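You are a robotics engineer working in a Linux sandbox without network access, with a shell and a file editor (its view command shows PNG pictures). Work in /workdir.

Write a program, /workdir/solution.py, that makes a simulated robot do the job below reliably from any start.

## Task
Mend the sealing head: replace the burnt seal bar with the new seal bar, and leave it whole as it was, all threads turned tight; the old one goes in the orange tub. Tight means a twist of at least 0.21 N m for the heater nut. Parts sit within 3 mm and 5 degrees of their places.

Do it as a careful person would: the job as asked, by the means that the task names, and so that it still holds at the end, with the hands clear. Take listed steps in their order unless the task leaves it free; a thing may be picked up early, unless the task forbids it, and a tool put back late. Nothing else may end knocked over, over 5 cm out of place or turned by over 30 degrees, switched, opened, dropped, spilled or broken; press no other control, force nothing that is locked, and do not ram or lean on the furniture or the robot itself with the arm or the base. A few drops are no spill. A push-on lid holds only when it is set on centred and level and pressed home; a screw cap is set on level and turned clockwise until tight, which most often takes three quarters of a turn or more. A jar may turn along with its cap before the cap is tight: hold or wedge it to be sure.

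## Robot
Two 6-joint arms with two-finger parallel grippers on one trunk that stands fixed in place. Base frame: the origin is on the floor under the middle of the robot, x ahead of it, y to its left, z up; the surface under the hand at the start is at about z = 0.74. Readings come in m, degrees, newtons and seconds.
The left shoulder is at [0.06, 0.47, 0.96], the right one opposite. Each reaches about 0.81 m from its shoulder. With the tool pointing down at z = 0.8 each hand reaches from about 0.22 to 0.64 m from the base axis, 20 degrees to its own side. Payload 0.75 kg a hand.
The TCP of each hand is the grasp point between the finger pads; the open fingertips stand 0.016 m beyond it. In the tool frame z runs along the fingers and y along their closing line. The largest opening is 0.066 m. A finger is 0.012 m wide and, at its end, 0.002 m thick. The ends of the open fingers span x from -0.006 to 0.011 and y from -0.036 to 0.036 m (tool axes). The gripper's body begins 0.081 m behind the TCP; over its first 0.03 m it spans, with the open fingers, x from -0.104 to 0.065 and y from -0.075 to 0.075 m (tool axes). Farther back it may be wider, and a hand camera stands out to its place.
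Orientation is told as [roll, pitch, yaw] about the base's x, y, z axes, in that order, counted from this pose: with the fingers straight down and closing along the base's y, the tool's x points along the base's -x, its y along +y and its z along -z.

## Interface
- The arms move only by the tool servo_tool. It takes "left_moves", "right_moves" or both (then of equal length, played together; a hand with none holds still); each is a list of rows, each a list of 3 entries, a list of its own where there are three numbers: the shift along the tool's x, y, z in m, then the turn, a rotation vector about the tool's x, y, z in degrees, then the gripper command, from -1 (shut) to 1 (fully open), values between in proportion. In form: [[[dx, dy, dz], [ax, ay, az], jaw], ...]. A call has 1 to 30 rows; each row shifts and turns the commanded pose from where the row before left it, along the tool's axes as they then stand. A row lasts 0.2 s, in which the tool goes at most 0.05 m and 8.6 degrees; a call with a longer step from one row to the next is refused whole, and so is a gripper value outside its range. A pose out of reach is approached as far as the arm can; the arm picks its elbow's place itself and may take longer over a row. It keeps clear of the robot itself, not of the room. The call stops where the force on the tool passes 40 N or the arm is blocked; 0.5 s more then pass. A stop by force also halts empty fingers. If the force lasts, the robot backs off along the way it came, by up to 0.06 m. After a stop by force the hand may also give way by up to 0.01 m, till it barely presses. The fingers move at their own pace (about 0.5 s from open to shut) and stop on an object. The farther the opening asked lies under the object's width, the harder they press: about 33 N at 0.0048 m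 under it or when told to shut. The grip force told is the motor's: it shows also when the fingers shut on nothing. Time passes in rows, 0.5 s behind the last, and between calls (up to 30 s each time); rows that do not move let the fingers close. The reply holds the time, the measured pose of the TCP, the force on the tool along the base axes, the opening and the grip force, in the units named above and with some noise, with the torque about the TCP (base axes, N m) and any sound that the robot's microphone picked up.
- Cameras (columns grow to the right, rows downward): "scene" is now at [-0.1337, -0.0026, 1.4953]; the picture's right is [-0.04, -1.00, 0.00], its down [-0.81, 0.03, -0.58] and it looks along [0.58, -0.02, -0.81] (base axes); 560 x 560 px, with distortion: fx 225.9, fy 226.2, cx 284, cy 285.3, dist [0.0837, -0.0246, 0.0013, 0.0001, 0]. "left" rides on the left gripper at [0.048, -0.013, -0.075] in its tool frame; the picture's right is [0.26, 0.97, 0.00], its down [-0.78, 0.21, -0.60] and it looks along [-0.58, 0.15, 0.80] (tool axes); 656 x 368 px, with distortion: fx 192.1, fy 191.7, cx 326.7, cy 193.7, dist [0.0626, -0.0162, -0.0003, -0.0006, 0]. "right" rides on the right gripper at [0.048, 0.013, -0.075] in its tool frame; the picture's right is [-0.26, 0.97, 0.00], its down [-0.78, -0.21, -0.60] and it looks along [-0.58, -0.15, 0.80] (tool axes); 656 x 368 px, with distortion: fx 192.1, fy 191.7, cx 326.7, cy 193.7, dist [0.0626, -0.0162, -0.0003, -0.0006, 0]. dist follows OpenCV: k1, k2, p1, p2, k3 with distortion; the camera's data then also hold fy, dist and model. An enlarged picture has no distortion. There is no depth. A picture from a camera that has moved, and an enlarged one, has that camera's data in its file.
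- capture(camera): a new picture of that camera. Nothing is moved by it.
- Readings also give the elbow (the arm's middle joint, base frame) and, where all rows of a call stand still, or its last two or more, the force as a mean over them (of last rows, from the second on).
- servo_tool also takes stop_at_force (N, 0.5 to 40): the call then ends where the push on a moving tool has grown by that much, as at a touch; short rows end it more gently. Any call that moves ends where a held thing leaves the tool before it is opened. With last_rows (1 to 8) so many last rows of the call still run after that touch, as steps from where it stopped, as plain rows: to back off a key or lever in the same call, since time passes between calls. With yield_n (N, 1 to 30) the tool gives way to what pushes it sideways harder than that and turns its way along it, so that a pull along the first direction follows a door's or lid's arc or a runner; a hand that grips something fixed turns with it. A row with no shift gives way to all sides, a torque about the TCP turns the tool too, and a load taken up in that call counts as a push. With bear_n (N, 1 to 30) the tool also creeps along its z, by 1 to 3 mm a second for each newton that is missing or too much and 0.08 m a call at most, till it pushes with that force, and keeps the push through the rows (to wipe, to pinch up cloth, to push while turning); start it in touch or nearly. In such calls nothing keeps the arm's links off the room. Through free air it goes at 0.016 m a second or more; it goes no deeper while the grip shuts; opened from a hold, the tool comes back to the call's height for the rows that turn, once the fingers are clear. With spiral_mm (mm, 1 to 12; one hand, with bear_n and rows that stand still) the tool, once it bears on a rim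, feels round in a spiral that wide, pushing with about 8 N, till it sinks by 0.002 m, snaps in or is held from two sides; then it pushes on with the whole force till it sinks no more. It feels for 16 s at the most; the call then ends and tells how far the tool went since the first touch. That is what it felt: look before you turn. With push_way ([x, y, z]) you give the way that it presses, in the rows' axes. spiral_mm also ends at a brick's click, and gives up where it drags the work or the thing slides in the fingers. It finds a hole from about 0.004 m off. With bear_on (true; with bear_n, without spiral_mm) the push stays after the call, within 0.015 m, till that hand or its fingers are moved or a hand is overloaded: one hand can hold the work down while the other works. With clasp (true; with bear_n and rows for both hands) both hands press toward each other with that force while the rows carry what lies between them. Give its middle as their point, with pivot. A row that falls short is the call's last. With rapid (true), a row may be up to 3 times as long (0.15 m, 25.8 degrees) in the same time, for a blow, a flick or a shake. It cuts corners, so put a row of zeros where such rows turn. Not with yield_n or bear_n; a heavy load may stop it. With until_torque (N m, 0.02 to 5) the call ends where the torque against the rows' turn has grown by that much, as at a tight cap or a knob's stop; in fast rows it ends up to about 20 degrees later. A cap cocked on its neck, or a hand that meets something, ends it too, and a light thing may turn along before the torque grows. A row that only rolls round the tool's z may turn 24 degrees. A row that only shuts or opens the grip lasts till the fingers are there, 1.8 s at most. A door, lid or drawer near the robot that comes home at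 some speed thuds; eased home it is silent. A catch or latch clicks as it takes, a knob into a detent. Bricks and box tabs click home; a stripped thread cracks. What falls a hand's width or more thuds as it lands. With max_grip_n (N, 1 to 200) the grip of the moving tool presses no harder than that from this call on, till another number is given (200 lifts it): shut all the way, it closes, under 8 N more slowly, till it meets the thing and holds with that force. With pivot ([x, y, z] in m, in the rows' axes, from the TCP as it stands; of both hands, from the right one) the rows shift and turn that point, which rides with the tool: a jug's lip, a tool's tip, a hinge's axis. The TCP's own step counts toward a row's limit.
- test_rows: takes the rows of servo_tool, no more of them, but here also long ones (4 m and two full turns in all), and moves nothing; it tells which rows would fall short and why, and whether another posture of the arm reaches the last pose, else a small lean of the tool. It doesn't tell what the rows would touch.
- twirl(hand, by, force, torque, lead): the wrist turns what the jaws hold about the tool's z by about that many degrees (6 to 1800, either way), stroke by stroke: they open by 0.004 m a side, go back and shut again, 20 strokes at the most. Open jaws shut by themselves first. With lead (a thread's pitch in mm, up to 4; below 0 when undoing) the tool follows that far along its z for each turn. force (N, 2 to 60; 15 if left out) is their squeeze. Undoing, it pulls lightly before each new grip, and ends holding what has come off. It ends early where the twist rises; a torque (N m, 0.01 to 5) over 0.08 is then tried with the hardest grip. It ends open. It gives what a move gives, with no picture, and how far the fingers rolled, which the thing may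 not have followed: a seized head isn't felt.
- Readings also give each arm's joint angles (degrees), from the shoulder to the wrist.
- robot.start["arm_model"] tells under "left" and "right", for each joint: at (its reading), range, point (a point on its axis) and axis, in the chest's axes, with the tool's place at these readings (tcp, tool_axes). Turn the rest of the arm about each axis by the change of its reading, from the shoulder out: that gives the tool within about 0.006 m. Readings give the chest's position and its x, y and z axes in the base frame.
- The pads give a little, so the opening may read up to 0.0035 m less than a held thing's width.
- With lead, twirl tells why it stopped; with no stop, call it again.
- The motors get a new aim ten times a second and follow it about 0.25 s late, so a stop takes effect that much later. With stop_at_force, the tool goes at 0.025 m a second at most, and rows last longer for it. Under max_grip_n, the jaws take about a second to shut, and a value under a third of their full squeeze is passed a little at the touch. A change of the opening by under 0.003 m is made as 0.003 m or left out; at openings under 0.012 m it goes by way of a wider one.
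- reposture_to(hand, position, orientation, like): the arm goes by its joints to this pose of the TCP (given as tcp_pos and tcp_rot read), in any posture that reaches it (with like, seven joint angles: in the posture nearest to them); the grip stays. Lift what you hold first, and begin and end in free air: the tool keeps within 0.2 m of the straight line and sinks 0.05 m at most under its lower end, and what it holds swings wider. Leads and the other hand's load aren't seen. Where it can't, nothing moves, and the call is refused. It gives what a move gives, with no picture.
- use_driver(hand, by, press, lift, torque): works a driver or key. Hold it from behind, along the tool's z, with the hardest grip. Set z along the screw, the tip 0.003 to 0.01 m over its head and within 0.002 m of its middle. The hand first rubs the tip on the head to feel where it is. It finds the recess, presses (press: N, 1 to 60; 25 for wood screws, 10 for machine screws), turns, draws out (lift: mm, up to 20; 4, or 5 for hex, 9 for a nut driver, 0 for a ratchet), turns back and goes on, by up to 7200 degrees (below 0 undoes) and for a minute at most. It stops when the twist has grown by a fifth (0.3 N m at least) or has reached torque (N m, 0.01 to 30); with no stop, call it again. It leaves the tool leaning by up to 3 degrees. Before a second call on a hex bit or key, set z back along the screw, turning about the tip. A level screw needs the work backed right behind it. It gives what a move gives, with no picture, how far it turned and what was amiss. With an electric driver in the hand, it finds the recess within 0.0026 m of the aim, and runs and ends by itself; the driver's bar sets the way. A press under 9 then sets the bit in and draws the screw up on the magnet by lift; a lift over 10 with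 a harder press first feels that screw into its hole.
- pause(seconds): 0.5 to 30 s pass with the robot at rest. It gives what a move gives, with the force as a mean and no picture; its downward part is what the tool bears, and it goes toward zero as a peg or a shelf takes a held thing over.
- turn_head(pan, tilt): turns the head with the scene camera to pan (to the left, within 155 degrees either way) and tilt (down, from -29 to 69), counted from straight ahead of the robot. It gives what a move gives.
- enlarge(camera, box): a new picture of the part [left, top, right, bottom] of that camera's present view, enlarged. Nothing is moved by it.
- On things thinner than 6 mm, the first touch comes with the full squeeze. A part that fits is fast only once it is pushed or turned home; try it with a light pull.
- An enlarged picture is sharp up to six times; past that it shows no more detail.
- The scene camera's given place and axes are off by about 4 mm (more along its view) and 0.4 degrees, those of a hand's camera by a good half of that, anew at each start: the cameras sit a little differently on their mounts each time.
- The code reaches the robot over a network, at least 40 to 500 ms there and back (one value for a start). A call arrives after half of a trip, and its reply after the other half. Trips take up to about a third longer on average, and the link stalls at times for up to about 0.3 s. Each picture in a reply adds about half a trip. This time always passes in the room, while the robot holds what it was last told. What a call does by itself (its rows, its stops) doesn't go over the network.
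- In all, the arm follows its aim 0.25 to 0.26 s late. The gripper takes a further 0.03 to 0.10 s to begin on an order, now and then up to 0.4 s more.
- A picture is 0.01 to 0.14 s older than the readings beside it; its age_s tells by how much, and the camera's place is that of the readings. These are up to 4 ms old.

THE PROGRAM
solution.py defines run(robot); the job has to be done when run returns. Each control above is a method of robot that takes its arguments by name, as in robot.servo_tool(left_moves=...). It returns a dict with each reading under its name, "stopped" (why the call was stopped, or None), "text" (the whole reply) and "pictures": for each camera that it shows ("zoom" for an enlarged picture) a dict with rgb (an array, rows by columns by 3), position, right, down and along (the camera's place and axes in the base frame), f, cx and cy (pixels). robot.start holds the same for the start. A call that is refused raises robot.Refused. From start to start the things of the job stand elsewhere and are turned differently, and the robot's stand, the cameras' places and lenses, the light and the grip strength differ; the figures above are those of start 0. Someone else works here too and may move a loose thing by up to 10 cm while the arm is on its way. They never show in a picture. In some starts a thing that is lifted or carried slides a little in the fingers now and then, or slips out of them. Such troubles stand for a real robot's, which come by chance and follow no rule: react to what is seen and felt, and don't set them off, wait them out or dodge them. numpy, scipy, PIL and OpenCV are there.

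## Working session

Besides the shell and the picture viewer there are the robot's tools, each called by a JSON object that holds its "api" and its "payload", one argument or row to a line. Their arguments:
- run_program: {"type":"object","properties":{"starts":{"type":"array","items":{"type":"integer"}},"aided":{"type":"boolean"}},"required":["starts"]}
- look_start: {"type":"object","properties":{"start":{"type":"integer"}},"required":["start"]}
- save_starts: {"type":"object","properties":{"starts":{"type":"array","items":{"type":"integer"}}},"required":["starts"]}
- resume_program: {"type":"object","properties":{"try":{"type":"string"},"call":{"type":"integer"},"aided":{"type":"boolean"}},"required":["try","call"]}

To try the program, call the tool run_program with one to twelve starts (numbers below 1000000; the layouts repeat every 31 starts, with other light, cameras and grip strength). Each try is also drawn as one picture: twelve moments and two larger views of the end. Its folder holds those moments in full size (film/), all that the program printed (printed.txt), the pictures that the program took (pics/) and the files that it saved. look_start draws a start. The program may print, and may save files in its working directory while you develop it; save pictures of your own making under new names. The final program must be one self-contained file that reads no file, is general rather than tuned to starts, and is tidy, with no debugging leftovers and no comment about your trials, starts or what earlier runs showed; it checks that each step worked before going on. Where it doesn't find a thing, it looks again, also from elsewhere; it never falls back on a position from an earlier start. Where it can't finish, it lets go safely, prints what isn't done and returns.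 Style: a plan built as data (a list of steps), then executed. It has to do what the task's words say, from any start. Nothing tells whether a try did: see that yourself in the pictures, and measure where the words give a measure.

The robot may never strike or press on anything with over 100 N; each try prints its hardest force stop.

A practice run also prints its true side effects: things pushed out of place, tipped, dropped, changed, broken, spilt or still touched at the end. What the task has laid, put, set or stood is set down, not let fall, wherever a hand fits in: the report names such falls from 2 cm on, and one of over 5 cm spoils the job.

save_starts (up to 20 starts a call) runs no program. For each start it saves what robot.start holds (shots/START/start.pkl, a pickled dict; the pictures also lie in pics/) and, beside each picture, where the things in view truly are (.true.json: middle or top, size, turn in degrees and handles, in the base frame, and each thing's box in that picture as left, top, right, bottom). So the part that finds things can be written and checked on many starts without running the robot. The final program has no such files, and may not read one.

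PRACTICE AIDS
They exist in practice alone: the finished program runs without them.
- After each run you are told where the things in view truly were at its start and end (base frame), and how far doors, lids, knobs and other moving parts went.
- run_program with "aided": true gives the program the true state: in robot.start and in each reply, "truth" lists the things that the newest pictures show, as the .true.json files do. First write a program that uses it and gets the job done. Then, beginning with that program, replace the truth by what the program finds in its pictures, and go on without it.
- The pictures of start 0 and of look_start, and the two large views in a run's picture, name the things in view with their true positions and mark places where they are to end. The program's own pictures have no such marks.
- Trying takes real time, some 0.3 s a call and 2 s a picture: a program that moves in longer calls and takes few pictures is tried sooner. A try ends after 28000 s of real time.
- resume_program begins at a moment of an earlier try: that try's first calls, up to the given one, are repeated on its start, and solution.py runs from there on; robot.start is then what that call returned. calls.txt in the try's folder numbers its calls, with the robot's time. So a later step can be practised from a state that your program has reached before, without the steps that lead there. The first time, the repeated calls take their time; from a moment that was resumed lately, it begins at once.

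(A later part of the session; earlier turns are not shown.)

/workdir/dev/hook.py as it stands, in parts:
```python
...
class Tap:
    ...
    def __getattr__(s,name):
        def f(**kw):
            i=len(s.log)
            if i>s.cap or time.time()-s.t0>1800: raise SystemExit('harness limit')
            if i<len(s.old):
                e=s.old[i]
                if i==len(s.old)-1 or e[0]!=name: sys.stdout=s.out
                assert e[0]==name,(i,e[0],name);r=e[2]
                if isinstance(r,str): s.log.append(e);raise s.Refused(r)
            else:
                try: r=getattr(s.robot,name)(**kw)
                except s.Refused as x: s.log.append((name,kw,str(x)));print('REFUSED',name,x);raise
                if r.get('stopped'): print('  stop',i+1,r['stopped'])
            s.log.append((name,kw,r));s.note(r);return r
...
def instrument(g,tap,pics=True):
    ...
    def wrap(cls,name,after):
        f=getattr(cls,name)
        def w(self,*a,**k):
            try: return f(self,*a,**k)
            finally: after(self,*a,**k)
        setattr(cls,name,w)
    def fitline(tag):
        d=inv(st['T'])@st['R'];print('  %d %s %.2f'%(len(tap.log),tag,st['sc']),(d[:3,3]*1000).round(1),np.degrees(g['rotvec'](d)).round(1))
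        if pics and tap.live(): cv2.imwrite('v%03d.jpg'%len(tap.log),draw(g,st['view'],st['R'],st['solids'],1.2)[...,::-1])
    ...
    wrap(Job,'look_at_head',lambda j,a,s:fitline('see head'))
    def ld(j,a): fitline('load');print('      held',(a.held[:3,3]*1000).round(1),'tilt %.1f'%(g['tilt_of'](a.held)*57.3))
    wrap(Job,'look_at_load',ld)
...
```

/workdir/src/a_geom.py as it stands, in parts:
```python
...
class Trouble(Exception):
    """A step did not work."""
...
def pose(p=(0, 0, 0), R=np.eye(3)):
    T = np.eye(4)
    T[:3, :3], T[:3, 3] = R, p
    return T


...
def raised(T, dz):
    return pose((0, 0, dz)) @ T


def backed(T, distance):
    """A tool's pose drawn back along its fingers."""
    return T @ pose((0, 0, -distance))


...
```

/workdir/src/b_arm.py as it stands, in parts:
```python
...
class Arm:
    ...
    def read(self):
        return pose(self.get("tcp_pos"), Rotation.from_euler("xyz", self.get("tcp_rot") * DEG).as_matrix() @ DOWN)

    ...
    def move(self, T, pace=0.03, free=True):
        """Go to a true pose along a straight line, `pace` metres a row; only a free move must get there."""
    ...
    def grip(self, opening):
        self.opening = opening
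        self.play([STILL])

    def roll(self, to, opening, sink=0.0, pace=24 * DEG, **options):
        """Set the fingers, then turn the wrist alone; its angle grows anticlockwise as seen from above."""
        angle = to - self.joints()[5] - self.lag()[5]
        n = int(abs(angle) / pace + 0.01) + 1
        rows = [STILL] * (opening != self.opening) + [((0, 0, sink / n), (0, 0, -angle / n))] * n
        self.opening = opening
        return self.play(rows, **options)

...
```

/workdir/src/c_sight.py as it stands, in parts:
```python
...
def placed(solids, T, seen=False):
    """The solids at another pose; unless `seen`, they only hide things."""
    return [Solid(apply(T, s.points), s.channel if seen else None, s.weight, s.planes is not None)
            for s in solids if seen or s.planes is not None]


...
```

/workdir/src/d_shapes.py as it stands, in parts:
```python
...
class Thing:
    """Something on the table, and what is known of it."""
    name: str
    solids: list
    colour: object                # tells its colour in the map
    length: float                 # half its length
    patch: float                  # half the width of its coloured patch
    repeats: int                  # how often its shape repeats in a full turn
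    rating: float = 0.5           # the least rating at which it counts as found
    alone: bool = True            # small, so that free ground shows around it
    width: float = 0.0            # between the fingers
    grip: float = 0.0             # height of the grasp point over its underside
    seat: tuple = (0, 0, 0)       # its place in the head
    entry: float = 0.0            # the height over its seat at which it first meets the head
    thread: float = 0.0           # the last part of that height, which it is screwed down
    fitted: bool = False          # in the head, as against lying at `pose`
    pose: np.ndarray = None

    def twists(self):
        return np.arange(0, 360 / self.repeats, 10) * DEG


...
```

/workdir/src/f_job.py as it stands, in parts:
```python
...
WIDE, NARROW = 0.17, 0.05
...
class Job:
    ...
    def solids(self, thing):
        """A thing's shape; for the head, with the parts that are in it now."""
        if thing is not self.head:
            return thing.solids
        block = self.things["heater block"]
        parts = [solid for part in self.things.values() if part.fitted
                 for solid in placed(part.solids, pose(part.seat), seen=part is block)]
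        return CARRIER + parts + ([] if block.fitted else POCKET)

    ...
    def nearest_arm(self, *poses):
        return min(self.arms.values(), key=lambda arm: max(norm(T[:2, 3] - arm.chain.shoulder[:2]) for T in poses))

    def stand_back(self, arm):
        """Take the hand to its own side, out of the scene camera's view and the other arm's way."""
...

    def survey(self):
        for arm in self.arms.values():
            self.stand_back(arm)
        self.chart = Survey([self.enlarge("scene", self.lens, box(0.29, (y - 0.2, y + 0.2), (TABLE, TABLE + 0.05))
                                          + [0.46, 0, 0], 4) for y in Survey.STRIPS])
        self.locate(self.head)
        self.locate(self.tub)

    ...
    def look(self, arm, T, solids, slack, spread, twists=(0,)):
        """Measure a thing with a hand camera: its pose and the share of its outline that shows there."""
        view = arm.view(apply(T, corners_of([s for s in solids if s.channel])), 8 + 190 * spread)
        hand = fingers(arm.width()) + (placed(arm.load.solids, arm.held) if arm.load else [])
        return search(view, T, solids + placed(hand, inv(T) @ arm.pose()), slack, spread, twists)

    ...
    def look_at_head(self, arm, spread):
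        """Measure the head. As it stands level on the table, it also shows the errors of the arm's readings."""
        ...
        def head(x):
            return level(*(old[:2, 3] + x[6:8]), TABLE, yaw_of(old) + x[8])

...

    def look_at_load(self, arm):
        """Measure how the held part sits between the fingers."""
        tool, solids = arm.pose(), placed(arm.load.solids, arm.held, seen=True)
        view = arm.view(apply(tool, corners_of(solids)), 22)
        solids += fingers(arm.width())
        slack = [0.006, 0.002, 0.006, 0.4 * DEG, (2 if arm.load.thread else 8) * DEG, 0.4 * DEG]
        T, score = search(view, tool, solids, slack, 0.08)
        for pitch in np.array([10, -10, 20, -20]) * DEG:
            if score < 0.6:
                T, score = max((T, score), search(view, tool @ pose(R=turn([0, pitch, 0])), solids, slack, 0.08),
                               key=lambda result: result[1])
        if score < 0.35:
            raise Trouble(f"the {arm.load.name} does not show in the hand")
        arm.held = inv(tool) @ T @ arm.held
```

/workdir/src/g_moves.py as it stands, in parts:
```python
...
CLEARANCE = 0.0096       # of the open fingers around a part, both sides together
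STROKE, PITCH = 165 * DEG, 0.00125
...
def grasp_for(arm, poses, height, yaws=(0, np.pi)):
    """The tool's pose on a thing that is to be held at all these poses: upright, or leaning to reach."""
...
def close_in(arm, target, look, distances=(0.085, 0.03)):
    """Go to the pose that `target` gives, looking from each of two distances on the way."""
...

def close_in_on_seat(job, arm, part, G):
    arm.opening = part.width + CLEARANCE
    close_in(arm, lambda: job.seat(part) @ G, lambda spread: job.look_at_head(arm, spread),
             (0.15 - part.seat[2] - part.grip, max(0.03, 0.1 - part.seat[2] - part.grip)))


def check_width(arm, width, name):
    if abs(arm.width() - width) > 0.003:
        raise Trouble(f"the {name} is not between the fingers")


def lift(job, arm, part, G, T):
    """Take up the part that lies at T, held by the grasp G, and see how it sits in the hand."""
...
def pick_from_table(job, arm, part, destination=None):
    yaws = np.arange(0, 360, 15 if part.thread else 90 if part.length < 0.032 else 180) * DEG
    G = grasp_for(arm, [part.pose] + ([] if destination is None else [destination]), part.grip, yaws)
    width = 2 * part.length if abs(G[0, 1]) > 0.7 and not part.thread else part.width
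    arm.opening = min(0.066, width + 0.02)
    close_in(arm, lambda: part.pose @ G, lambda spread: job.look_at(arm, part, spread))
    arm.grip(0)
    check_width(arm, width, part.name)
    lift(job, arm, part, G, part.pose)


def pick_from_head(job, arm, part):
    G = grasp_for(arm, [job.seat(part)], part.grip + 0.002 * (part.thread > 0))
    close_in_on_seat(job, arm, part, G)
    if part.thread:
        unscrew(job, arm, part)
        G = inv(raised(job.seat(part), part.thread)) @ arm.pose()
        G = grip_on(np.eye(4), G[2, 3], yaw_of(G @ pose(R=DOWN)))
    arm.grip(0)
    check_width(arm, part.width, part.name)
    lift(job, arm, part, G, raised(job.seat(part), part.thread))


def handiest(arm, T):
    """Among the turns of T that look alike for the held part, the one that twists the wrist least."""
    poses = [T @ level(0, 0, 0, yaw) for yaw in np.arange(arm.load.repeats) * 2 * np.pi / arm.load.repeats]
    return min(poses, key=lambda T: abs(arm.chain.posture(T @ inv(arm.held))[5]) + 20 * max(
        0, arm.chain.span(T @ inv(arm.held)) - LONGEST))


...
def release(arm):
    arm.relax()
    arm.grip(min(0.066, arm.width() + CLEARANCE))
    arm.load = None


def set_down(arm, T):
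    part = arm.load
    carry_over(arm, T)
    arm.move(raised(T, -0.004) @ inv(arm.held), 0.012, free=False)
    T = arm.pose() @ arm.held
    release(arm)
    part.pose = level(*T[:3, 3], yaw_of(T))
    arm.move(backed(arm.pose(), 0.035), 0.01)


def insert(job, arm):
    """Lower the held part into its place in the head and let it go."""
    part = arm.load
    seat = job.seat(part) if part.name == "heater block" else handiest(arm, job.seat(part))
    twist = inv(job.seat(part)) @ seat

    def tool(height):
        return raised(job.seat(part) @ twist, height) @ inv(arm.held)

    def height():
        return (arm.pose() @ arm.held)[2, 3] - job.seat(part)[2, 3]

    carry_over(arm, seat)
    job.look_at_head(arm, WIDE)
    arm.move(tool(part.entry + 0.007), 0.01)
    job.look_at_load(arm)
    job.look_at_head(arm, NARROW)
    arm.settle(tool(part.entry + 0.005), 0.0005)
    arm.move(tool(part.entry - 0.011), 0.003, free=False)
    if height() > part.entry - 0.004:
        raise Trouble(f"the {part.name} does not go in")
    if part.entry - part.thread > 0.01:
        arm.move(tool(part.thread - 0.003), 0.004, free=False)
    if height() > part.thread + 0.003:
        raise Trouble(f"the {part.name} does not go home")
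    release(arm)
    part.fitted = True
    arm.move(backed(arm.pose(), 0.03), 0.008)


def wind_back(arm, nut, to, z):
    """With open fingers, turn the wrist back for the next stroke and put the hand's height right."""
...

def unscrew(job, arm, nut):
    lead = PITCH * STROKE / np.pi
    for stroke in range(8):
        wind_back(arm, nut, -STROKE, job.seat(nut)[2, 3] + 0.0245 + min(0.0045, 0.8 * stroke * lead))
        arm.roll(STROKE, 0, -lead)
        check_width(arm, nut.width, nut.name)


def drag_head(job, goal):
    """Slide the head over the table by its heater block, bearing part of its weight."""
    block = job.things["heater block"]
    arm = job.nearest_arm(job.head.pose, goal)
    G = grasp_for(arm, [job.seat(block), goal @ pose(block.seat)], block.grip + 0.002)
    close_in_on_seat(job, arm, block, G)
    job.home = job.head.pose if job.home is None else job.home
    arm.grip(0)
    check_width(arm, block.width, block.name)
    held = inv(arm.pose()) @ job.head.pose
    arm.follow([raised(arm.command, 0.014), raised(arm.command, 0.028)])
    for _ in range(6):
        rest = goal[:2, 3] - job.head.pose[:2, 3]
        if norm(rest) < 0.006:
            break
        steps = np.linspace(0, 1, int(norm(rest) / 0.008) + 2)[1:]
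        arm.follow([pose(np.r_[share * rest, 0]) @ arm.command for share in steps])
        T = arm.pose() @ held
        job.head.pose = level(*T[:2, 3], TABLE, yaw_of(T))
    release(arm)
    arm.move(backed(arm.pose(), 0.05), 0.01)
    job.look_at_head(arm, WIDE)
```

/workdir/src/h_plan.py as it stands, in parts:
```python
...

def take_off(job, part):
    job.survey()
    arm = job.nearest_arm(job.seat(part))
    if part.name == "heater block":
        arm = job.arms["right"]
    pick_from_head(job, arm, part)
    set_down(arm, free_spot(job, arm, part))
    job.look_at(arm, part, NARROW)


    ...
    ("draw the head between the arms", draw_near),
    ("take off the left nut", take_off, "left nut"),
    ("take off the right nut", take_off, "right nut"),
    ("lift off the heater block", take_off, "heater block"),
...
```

View /workdir/dev/a.png

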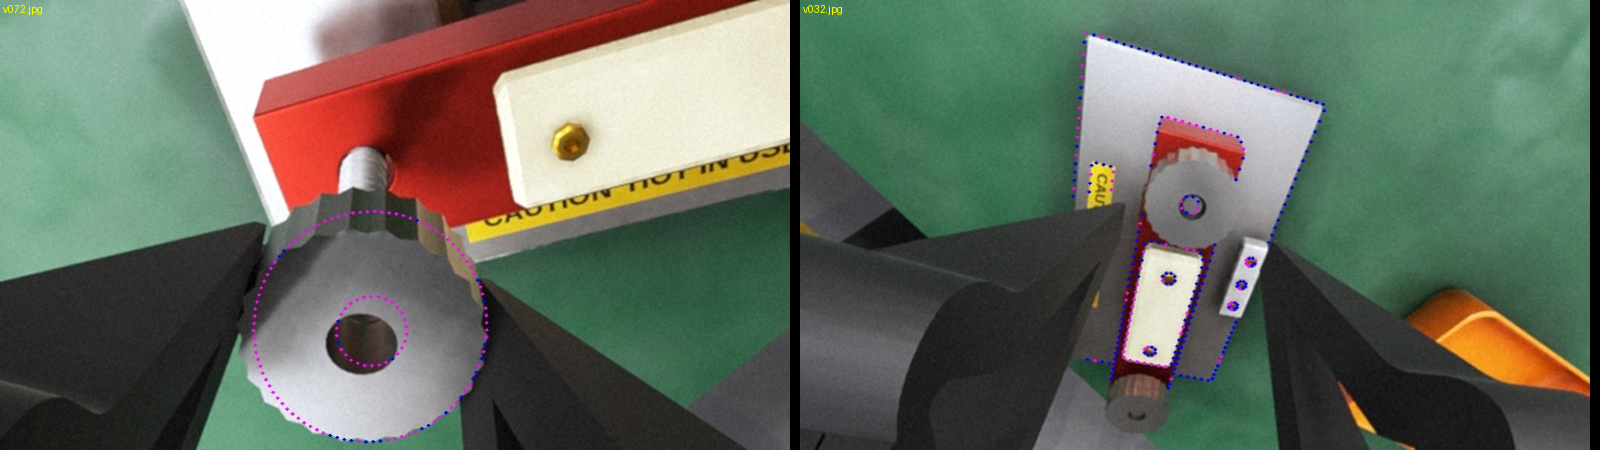

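```bash
cd /workdir; python3 - <<'E'
p='src/f_job.py';s=open(p).read()
s=s.replace('''    def survey(self):
        for arm in self.arms.values():
''','''    def make_way_for(self, arm):
        for other in self.arms.values():
            if other is not arm:
                self.stand_back(other)

    def survey(self):
        """Map the table, unless nothing has been moved since the last map."""
        if self.chart:
            return
        for arm in self.arms.values():
''')
s=s.replace('''    def look_at_load(self, arm):''','''    def look_at_seat(self, arm, part):
        """Measure how a part sits in the head: its pose against its seat."""
        self.look_at_head(arm, WIDE)
        seat, spread = raised(self.seat(part), part.rise), 0.08
        slack = [0.001, 0.001, 0.006, DEG, DEG, DEG] if part.thread else [0.003, 0.003, 0.002] + [3 * DEG] * 3
        T, score = self.look(arm, seat, part.solids, slack, spread)
        if score < 0.35:
            raise Trouble(f"the {part.name} does not show in its place")
        return inv(self.seat(part)) @ T

    def look_at_load(self, arm):''')
s=s.replace("placed(part.solids, pose(part.seat), seen","placed(part.solids, raised(pose(part.seat), part.rise), seen")
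open(p,'w').write(s)

p='src/d_shapes.py';s=open(p).read()
s=s.replace('''    fitted: bool''','''    rise: float = 0.0             # how far it now stands over its seat
    fitted: bool''')
open(p,'w').write(s)

p='src/g_moves.py';s=open(p).read()
s=s.replace('''def close_in_on_seat(job, arm, part, G):
    arm.opening = part.width + CLEARANCE
    close_in(arm, lambda: job.seat(part) @ G,''','''def close_in_on_seat(job, arm, part, G):
    job.make_way_for(arm)
    arm.opening = part.width + CLEARANCE
    close_in(arm, lambda: raised(job.seat(part), part.rise) @ G,''')
s=s.replace('''    arm.opening = min(0.066, width + 0.02)
''','''    job.make_way_for(arm)
    arm.opening = min(0.066, width + 0.02)
''')
a=s.index('def pick_from_head');b=s.index('def handiest')
s=s[:a]+'''def pick_from_head(job, arm, part):
    G = grasp_for(arm, [job.seat(part)], part.grip)
    close_in_on_seat(job, arm, part, G)
    arm.grip(0)
    check_width(arm, part.width, part.name)
    lift(job, arm, part, G, raised(job.seat(part), part.rise))


'''+s[b:]
s=s.replace('''def set_down(arm, T):
    part = arm.load
''','''def set_down(job, arm, T):
    part, job.chart = arm.load, None
''')
s=s.replace('''    part.fitted = True
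    arm.move(backed(arm.pose(), 0.03), 0.008)
''','''    part.fitted, part.rise, job.chart = True, part.thread, None
    arm.move(backed(arm.pose(), 0.03), 0.008)
''')
a=s.index('def unscrew');b=s.index('def drag_head')
s=s[:a]+'''def spin(job, arm, nut, way, strokes):
    """Turn a nut by whole strokes of the wrist, up for way 1 and down for -1; tell whether it met a stop."""
    def height():
        return nut.grip + 0.0025 - 0.35 * nut.rise

    close_in_on_seat(job, arm, nut, grasp_for(arm, [job.seat(nut)], height()))
    for _ in range(strokes):
        wind_back(arm, nut, -way * STROKE, job.seat(nut)[2, 3] + nut.rise + height())
        lead = way * PITCH * STROKE / np.pi
        free = arm.roll(way * STROKE, 0, -lead, **({"until_torque": 0.15} if way < 0 else {}))
        check_width(arm, nut.width, nut.name)
        if not free:
            return True
        nut.rise = np.clip(nut.rise + lead, 0, nut.thread)
    return False


def measure_rise(job, arm, nut):
    """Let go of a nut and see how high it stands on its stud."""
    release(arm)
    arm.move(backed(arm.pose(), 0.025), 0.008)
    arm.move(job.seat(nut) @ grasp_for(arm, [job.seat(nut)], 0.055))
    nut.rise = job.look_at_seat(arm, nut)[2, 3]


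'''+s[b:]
s=s.replace('''    job.home = job.head.pose if job.home is None else job.home
''','''    job.home, job.chart = job.head.pose if job.home is None else job.home, None
''')
open(p,'w').write(s)

p='src/h_plan.py';s=open(p).read()
s=s.replace("set_down(arm,","set_down(job, arm,")
s=s.replace('''def take_off(job, part):''','''def undo(job, nut):
    job.survey()
    arm = job.nearest_arm(job.seat(nut))
    spin(job, arm, nut, 1, int((nut.thread - nut.rise) / (PITCH * STROKE / np.pi)) + 2)
    measure_rise(job, arm, nut)
    if nut.rise < nut.thread - 0.0012:
        raise Trouble(f"the {nut.name} is still on its thread")


def take_off(job, part):''')
s=s.replace('''    insert(job, arm)
''','''    insert(job, arm)
    job.look_at_seat(arm, part)
''')
s=s.replace('''    raise SystemExit
''','''    arm = job.nearest_arm(job.seat(nut))
    spin(job, arm, nut, -1, 10)
    measure_rise(job, arm, nut)
''')
s=s.replace('''    ("take off the left nut"''','''    ("undo the left nut", undo, "left nut"),
    ("take off the left nut"''').replace('''    ("take off the right nut"''','''    ("undo the right nut", undo, "right nut"),
    ("take off the right nut"''')
open(p,'w').write(s)
p='dev/hook.py';s=open(p).read()
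s=s.replace("    def ld(j,a)","    wrap(Job,'look_at_seat',lambda j,a,t:fitline('seat '+t.name+' rise %.1f'%(t.rise*1000)))\n    def ld(j,a)")
open(p,'w').write(s)
E
```

```text
(no output)
```

{"api": "run_program", "payload": {
  "starts": [0],
  "aided": true
}}

```text
start 0: the program crashed; ended at 166 s after 75 calls; force stops 0; side effects: none; picture: runs/020_start0/film.png
truly, at the start (base frame, m): head carrier middle [0.444, 0.085, 0.778], turned -135.0 degrees; new seal bar middle [0.374, 0.334, 0.758], turned -7.0 degrees; heater block middle [0.444, 0.085, 0.795], turned -135.0 degrees; heater nut middle [0.482, 0.123, 0.809], turned -135.0 degrees; heater nut middle [0.405, 0.047, 0.809], turned -135.0 degrees; burnt seal bar middle [0.444, 0.085, 0.772], turned -135.0 degrees; orange tub top [0.469, -0.193, 0.743], turned -61.0 degrees; orange tub middle [0.469, -0.193, 0.757], turned -61.0 degrees; repair kit board middle [0.397, 0.381, 0.744], turned -83.0 degrees; leaflet middle [0.72, 0.081, 0.873], turned -84.0 degrees
truly, at the end (base frame, m): head carrier middle [0.346, 0.003, 0.778], turned -131.0 degrees; new seal bar middle [0.374, 0.334, 0.758], turned -7.0 degrees; heater block middle [0.346, 0.003, 0.795], turned -131.0 degrees; heater nut middle [0.382, 0.043, 0.816], turned -164.0 degrees; heater nut middle [0.311, -0.038, 0.809], turned -131.0 degrees; burnt seal bar middle [0.346, 0.002, 0.772], turned -131.0 degrees; orange tub top [0.469, -0.193, 0.743], turned -61.0 degrees; orange tub middle [0.469, -0.193, 0.757], turned -61.0 degrees; leaflet middle [0.72, 0.081, 0.873], turned -84.0 degrees; repair kit board middle [0.397, 0.381, 0.744], turned -83.0 degrees
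8 l mv [387.  38. 855.] e [ 0.8 -1.6  0.8  0.3 -0.2  0.2] F [ 1. -2.  2.] w 0.0396
  29 see head 0.70 [-0.6  0.4  0.1] [0.  0.5 0. ]
  30 l mv [385.  38. 826.] e [-0.6 -0.5  1.3 -0.4 -0.1 -0.2] F [ 1. -1.  2.] w 0.0396
  30 l st [385.  38. 826.] e [-0.6 -0.5  1.3 -0.4 -0.1 -0.2] F [ 1. -1.  2.] w 0.0396
  34 l roll [388.   43.7 826.1] q6 164 F [-5.  8.  3.] Tz -0.04 w 0.0281 
  37 l mv [388.  44. 823.] e [-0.3  0.9 -1.9 -0.  -0.  -0.6] F [-4.  4.  0.] w 0.0383
  39 l roll [385.1  48.4 821.8] q6 164 F [-6.  8.  5.] Tz -0.07 w 0.0284 
  43 l roll [385.4  46.8 827.4] q6 164 F [-0. -2.  0.] Tz -0.01 w 0.0284 
  46 l mv [387.  46. 828.] e [ 0.6 -0.6  1.5 -0.2 -0.1 -0.5] F [-0. -1.  3.] w 0.0383
  48 l roll [386.3  44.8 830.1] q6 164 F [-2.  2. -4.] Tz 0.0 w 0.0281 
  51 l mv [388.  44. 830.] e [ 0.3  0.2  2.  -0.1 -0.1 -0.3] F [ 2. -1.  2.] w 0.0383
  53 l roll [386.4  44.1 830.7] q6 164 F [-3.  5. -1.] Tz -0.05 w 0.0284 
  56 l mv [389.  43. 830.] e [ 0.7 -0.7  2.  -0.2 -0.2 -0.7] F [ 1. -1.  3.] w 0.0383
  58 l roll [389.5  40.8 832.1] q6 164 F [ 1. -1. -6.] Tz -0.01 w 0.0274 
  61 l mv [388.  42. 828.] e [-0.7  1.3 -1.4  0.4  0.3 -0.5] F [-7.  8.  0.] w 0.0383
  63 l roll [388.5  44.2 828.4] q6 164 F [-4.  9. -7.] Tz -0.09 w 0.0281 
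  66 l mv [389.  43. 831.] e [ 0.1 -0.4  1.9 -0.1  0.  -0.5] F [ 1. -2.  2.] w 0.0383
  68 l roll [389.6  42.  833.5] q6 165 F [-0.  1. -1.] Tz -0.03 w 0.0281 
  71 l mv [390.  41. 861.] e [ 0.4 -0.2  1.2  0.2  0.2 -0.1] F [ 0. -1. -4.] w 0.038
  73 l mv [385.  38. 859.] e [ 0.2 -0.9  3.8 -0.3 -0.3  0. ] F [ 5. -7. -2.] w 0.038
  74 see head 0.73 [-3.7 -2.8  0.3] [0.1 0.4 1.9]
  75 seat left nut rise 7.0 0.16 [-0.   0.8 -0.5] [-0.2 -0.  -0. ]
Traceback (most recent call last):
  File "solution.py", line 5, in run
    def run(robot): main(globals(),robot)
                    ~~~~^^^^^^^^^^^^^^^^^
  File "/workdir/dev/hook.py", line 91, in main
    try: g['run0'](tap)
         ~~~~~~~~~^^^^^
  File "<string>", line 1201, in run
  File "<string>", line 1126, in undo
  File "<string>", line 1043, in measure_rise
  File "/workdir/dev/hook.py", line 71, in w
    try: return f(self,*a,**k)
                ~^^^^^^^^^^^^^
  File "<string>", line 836, in look_at_seat
<run_path>.Trouble: the left nut does not show in its place
```

```bash
cd /workdir && ls && wc -l src/*.py dev/*.py && cat src/a_geom.py src/b_arm.py
```

```text
dev
pics
runs
shots
solution.py
src
start0
    86 src/a_geom.py
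   224 src/b_arm.py
   177 src/c_sight.py
   128 src/d_shapes.py
    82 src/e_survey.py
   157 src/f_job.py
   215 src/g_moves.py
   132 src/h_plan.py
    26 dev/ba.py
    33 dev/ctl.py
     9 dev/dry.py
    39 dev/exp.py
    13 dev/fm.py
    92 dev/hook.py
    97 dev/job.py
    47 dev/kin.py
    17 dev/lay.py
    17 dev/lg.py
    30 dev/lg2.py
     8 dev/mk.py
    15 dev/model.py
    14 dev/mont.py
     8 dev/pl.py
    18 dev/sv.py
    10 dev/sv2.py
    19 dev/sv3.py
    15 dev/t1.py
    43 dev/t10.py
    11 dev/t11.py
    15 dev/t12.py
    15 dev/t13.py
    15 dev/t14.py
    44 dev/t15.py
    20 dev/t2.py
     9 dev/t3.py
     8 dev/t4.py
    21 dev/t5.py
    29 dev/t6.py
     7 dev/t7.py
    30 dev/t8.py
    21 dev/t9.py
     9 dev/tt.py
   111 dev/vis.py
  2136 total
"""Mend the sealing head: swap the burnt seal bar for the new one and put the head together again.

The head is drawn to a place that both arms reach, taken apart, rebuilt and pushed back. Things are
found by colour from above, then measured by fitting their outlines in enlarged hand-camera
pictures; the same fits correct the arms' readings. The job is the list PLAN at the end.
Units are metres and radians unless a name or a comment says otherwise.
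"""
from dataclasses import dataclass

import cv2
import numpy as np
from scipy.optimize import least_squares
from scipy.spatial import ConvexHull
from scipy.spatial.transform import Rotation

TABLE = 0.74
DEG = np.pi / 180
DOWN = np.diag([-1.0, 1.0, -1.0])


class Trouble(Exception):
    """A step did not work."""


# ---------------------------------------------------------------- poses

def turn(vector):
    return Rotation.from_rotvec(vector).as_matrix()


def rotvec(R):
    return Rotation.from_matrix(R[:3, :3]).as_rotvec()


def pose(p=(0, 0, 0), R=np.eye(3)):
    T = np.eye(4)
    T[:3, :3], T[:3, 3] = R, p
    return T


def level(x, y, z, yaw=0.0):
    return pose((x, y, z), turn([0, 0, yaw]))


def inv(T):
    return pose(-T[:3, :3].T @ T[:3, 3], T[:3, :3].T)


def apply(T, points):
    return np.asarray(points, float) @ T[:3, :3].T + T[:3, 3]


def raised(T, dz):
    return pose((0, 0, dz)) @ T


def backed(T, distance):
    """A tool's pose drawn back along its fingers."""
    return T @ pose((0, 0, -distance))


def at_height(T, z):
    return raised(T, z - T[2, 3])


def yaw_of(T):
    return np.arctan2(T[1, 0], T[0, 0])


def tilt_of(T):
    return np.arccos(min(1.0, abs(T[2, 2])))


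def wrap(angle):
    return (angle + np.pi) % (2 * np.pi) - np.pi


def gap(A, B):
    """The shift and the turn, in base axes, that take B to A."""
    return np.r_[A[:3, 3] - B[:3, 3], rotvec(A[:3, :3] @ B[:3, :3].T)]


def norm(v):
    return np.linalg.norm(v, axis=-1)


# ---------------------------------------------------------------- arms

STILL = ((0, 0, 0), (0, 0, 0))


class Chain:
    """Kinematics of one arm, from the model that the robot gives."""
    JOINTS = [0, 1, 3, 4, 5, 6]

    def __init__(self, model, chest):
        axes = np.array(model["axis"])[self.JOINTS]
        mirror = -np.sign(axes[0, 2])
        self.signs = np.array([mirror, 1, 1, mirror, 1, mirror])
        self.axes = axes * (self.signs / norm(axes))[:, None]
        self.zero = self.angles(model["at"])
        self.points = np.array(model["point"])[self.JOINTS] + chest
        self.tool = pose(np.array(model["tcp"]) + chest, turn(rotvec(np.array(model["tool_axes"]).T)))
        self.shoulder = self.points[1]

    def angles(self, readings):
        """Joint angles, counted the same way round on both arms."""
        return np.array(readings)[self.JOINTS] * self.signs * DEG

    def forward(self, q):
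        """The tool's pose and the Jacobian."""
        T, lines = np.eye(4), []
        for point, axis, R in zip(self.points, self.axes, turn(self.axes * (q - self.zero)[:, None])):
            lines.append((apply(T, point), T[:3, :3] @ axis))
            T = T @ pose(point - R @ point, R)
        T = T @ self.tool
        points, axes = np.array(lines).transpose(1, 0, 2)
        return T, np.c_[np.cross(axes, T[:3, 3] - points), axes].T

    def fk(self, q):
        return self.forward(q)[0]

    def ik(self, T, q):
        q = np.array(q, float)
        for _ in range(40):
            F, J = self.forward(q)
            error = gap(T, F)
            if np.abs(error).max() < 1e-6:
                break
            step = np.linalg.solve(J.T @ J + 1e-6 * np.eye(6), J.T @ error)
            q += step * min(1, 0.5 / np.abs(step).max())
        return q

    def posture(self, T):
        """Elbow-up joint angles for a pose that points roughly down."""
        dx, dy = T[:2, 3] - self.shoulder[:2]
        bearing = -np.arctan2(dy, dx)
        q = np.array([bearing, 0.3, 1.3, 0, 1.4, 0])
        q[5] = wrap(yaw_of(T) - yaw_of(self.fk(q)))
        q = self.ik(T, q)
        q[5] = wrap(q[5])
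        return q

    def span(self, T):
        """How far the wrist is from the shoulder at this pose."""
        return norm(T[:3, 3] - 0.2 * T[:3, 2] - self.shoulder)


class Arm:
    """One arm. Its poses are true ones: the readings corrected by joint offsets found by sight.

    Friction leaves each joint behind its command by a lag that depends on the way it last moved.
    The lags are learnt from every move and added to the next commands.
    """
    LAG_PER_REACH = np.array([[0, -1.8, 0, 0, 0, 0], [0, -4.5, 0, 0, 0, 0]]) * DEG

    def __init__(self, job, side):
        self.job, self.side = job, side
        start = job.reading
        self.chain = Chain(start["arm_model"][side], np.array(start["chest position"]))
        self.command = self.first_command()
        self.opening = 0.066
        self.offsets = np.zeros(6)
        self.lags = np.array([[0.15, -0.1, 0.3, 0.2, 0.2, 0.25], [-0.15, -2.6, -0.3, -0.2, -0.3, -0.25]]) * DEG
        self.lens = View(start["pictures"][side])
        self.mount = inv(self.read()) @ self.lens.pose
        self.mount_shift = np.eye(4)
        self.sighted = False
        self.load, self.held = None, None

    def first_command(self):
        """At the start the tool is told to point straight down, and the shoulder sags under that."""
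        q = self.joints()
        T, J = self.chain.forward(q)
        q[1] += J[3:, 1] @ rotvec(DOWN @ T[:3, :3].T)
        return pose(self.chain.fk(q)[:3, 3], DOWN)

    def get(self, name):
        return np.array(self.job.reading[f"{self.side}_{name}"])

    def read(self):
        return pose(self.get("tcp_pos"), Rotation.from_euler("xyz", self.get("tcp_rot") * DEG).as_matrix() @ DOWN)

    def joints(self):
        return self.chain.ik(self.read(), self.chain.angles(self.get("joint angles")))

    def pose(self):
        return self.chain.fk(self.joints() + self.offsets)

    def width(self):
        return float(self.get("grip_width"))

    def lag_table(self, q):
        reach = norm(self.chain.fk(q)[:2, 3] - self.chain.shoulder[:2])
        return self.lags + self.LAG_PER_REACH * (reach - 0.55)

    def lag(self):
        q = self.joints()
        return self.chain.ik(self.command, q) - q

    def play(self, rows, **options):
        """Play rows of (shift, turn); tell whether they ran to their end."""
        jaw = float(np.clip(self.opening / 0.033 - 1, -1, 1))
        for i in range(0, len(rows), 30):
            moves = [[list(map(float, shift)), [float(a / DEG) for a in by], jaw] for shift, by in rows[i:i + 30]]
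            if self.job.call("servo_tool", **{self.side + "_moves": moves}, **options)["stopped"]:
                self.command = self.read()
                return False
        for shift, by in rows:
            self.command = self.command @ pose(shift, turn(by))
        return True

    def follow(self, poses, **options):
        """Command these poses, in the frame of the readings, one after the other."""
        rows, A = [], self.command
        for B in poses:
            step = inv(A) @ B
            shift, by = step[:3, 3], rotvec(step)
            n = int(max(norm(shift) / 0.048, norm(by) / (8.4 * DEG))) + 1
            rows += [(turn(by * i / n).T @ shift / n, by / n) for i in range(n)]
            A = B
        return self.play(rows, **options)

    def move(self, T, pace=0.03, free=True):
        """Go to a true pose along a straight line, `pace` metres a row; only a free move must get there."""
        chain, q0 = self.chain, self.joints()
        start = chain.fk(q0 + self.offsets)
        q1 = chain.posture(T) - self.offsets
        if abs(wrap(q1[5] - q0[5])) < 0.1:
            q1[5] = q0[5] + wrap(q1[5] - q0[5])
        if norm(gap(chain.fk(q1 + self.offsets), T)) > 0.002:
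            raise Trouble(f"the {self.side} arm does not reach there")
        n = int(max(norm(gap(T, start)[:3]) / pace, norm(gap(T, start)[3:]) / (8 * DEG),
                    abs(q1[5] - q0[5] - q1[0] + q0[0]) / (8 * DEG))) + 1
        lag, q, way, poses = self.lag(), q0, np.zeros(6), []
        for s in np.arange(1, n + 1) / n:
            between = q0 + s * (q1 - q0) + self.offsets
            F = pose(start[:3, 3] + s * (T[:3, 3] - start[:3, 3]), chain.fk(between)[:3, :3])
            step = chain.ik(F, between) - self.offsets - q
            moving = np.abs(step) > 0.1 * DEG / n
            way = np.where(moving, np.sign(step), way)
            before, lag = lag, np.where(moving, np.where(step > 0, *self.lag_table(q + step)), lag)
            if not poses and np.abs(lag - before).max() > 0.5 * DEG:
                poses.append(chain.fk(q + before + 0.85 * (lag - before)))
            q = q + step
            poses.append(chain.fk(q + lag))
        done = self.follow(poses)
        if free:
            if not done or norm(gap(self.pose(), T)[:3]) > 0.03:
                raise Trouble(f"the {self.side} arm was stopped on its way")
            self.learn(q0, way)

    def learn(self, q0, way):
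        q, lag = self.joints(), self.lag()
        table = self.lag_table(q)
        for j in np.flatnonzero((q - q0) * way > 0.2 * DEG):
            k = int(way[j] < 0)
            surprise = np.clip(lag[j] - table[k, j], -1.5 * DEG, 1.5 * DEG)
            self.lags[[k, 1 - k], j] += np.array([0.6, 0.4]) * surprise

    def settle(self, T, across=0.0006, along=0.002, tries=6):
        """Creep up to a true pose; the stiffly running waist and shoulder rest where they can."""
        chain = self.chain
        weights = 1 / np.array([3e-4, 3e-4, 6e-4, 0.5 * DEG, 0.5 * DEG, 0.3 * DEG])
        for _ in range(tries):
            q = self.joints()
            F, J = chain.forward(q + self.offsets)
            error = gap(T, F)
            if norm(error[:2]) < across and abs(error[2]) < along and abs(error[5]) < 0.4 * DEG \
                    and norm(error[3:5]) < DEG:
                return True
            if abs(error[2]) < along / 2:
                error[2] = 0
            free = np.abs(np.linalg.solve(J, error)) > np.array([0.12, 0.45, 0, 0, 0, 0]) * DEG
            step = np.zeros(6)
            step[free] = np.linalg.lstsq(weights[:, None] * J[:, free], weights * error, rcond=None)[0]
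            way = np.sign(step) * (np.abs(step) > 0.06 * DEG)
            lag, (forth, back) = self.lag(), 0.8 * self.lag_table(q)
            lag = np.where(way > 0, np.maximum(lag, forth), np.where(way < 0, np.minimum(lag, back), lag))
            if not self.follow([chain.fk(q + step * np.abs(way) + lag)]):
                break
            self.learn(q, way)
        return False

    def relax(self):
        """Command the middle of the friction band, so that the arm neither pushes nor creeps."""
        q = self.joints()
        self.follow([self.chain.fk(q + self.lag_table(q).mean(0))])

    def grip(self, opening):
        self.opening = opening
        self.play([STILL])

    def roll(self, to, opening, sink=0.0, pace=24 * DEG, **options):
        """Set the fingers, then turn the wrist alone; its angle grows anticlockwise as seen from above."""
        angle = to - self.joints()[5] - self.lag()[5]
        n = int(abs(angle) / pace + 0.01) + 1
        rows = [STILL] * (opening != self.opening) + [((0, 0, sink / n), (0, 0, -angle / n))] * n
        self.opening = opening
        return self.play(rows, **options)

    def view(self, points, margin):
        """An enlarged picture of where these points should be, placed by the true pose."""
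        tool = self.pose()
        self.lens.pose = tool @ self.mount_shift @ self.mount
        view = self.job.enlarge(self.side, self.lens, points, margin)
        view.pose = tool @ self.mount_shift @ inv(self.read()) @ view.pose
        return view
```

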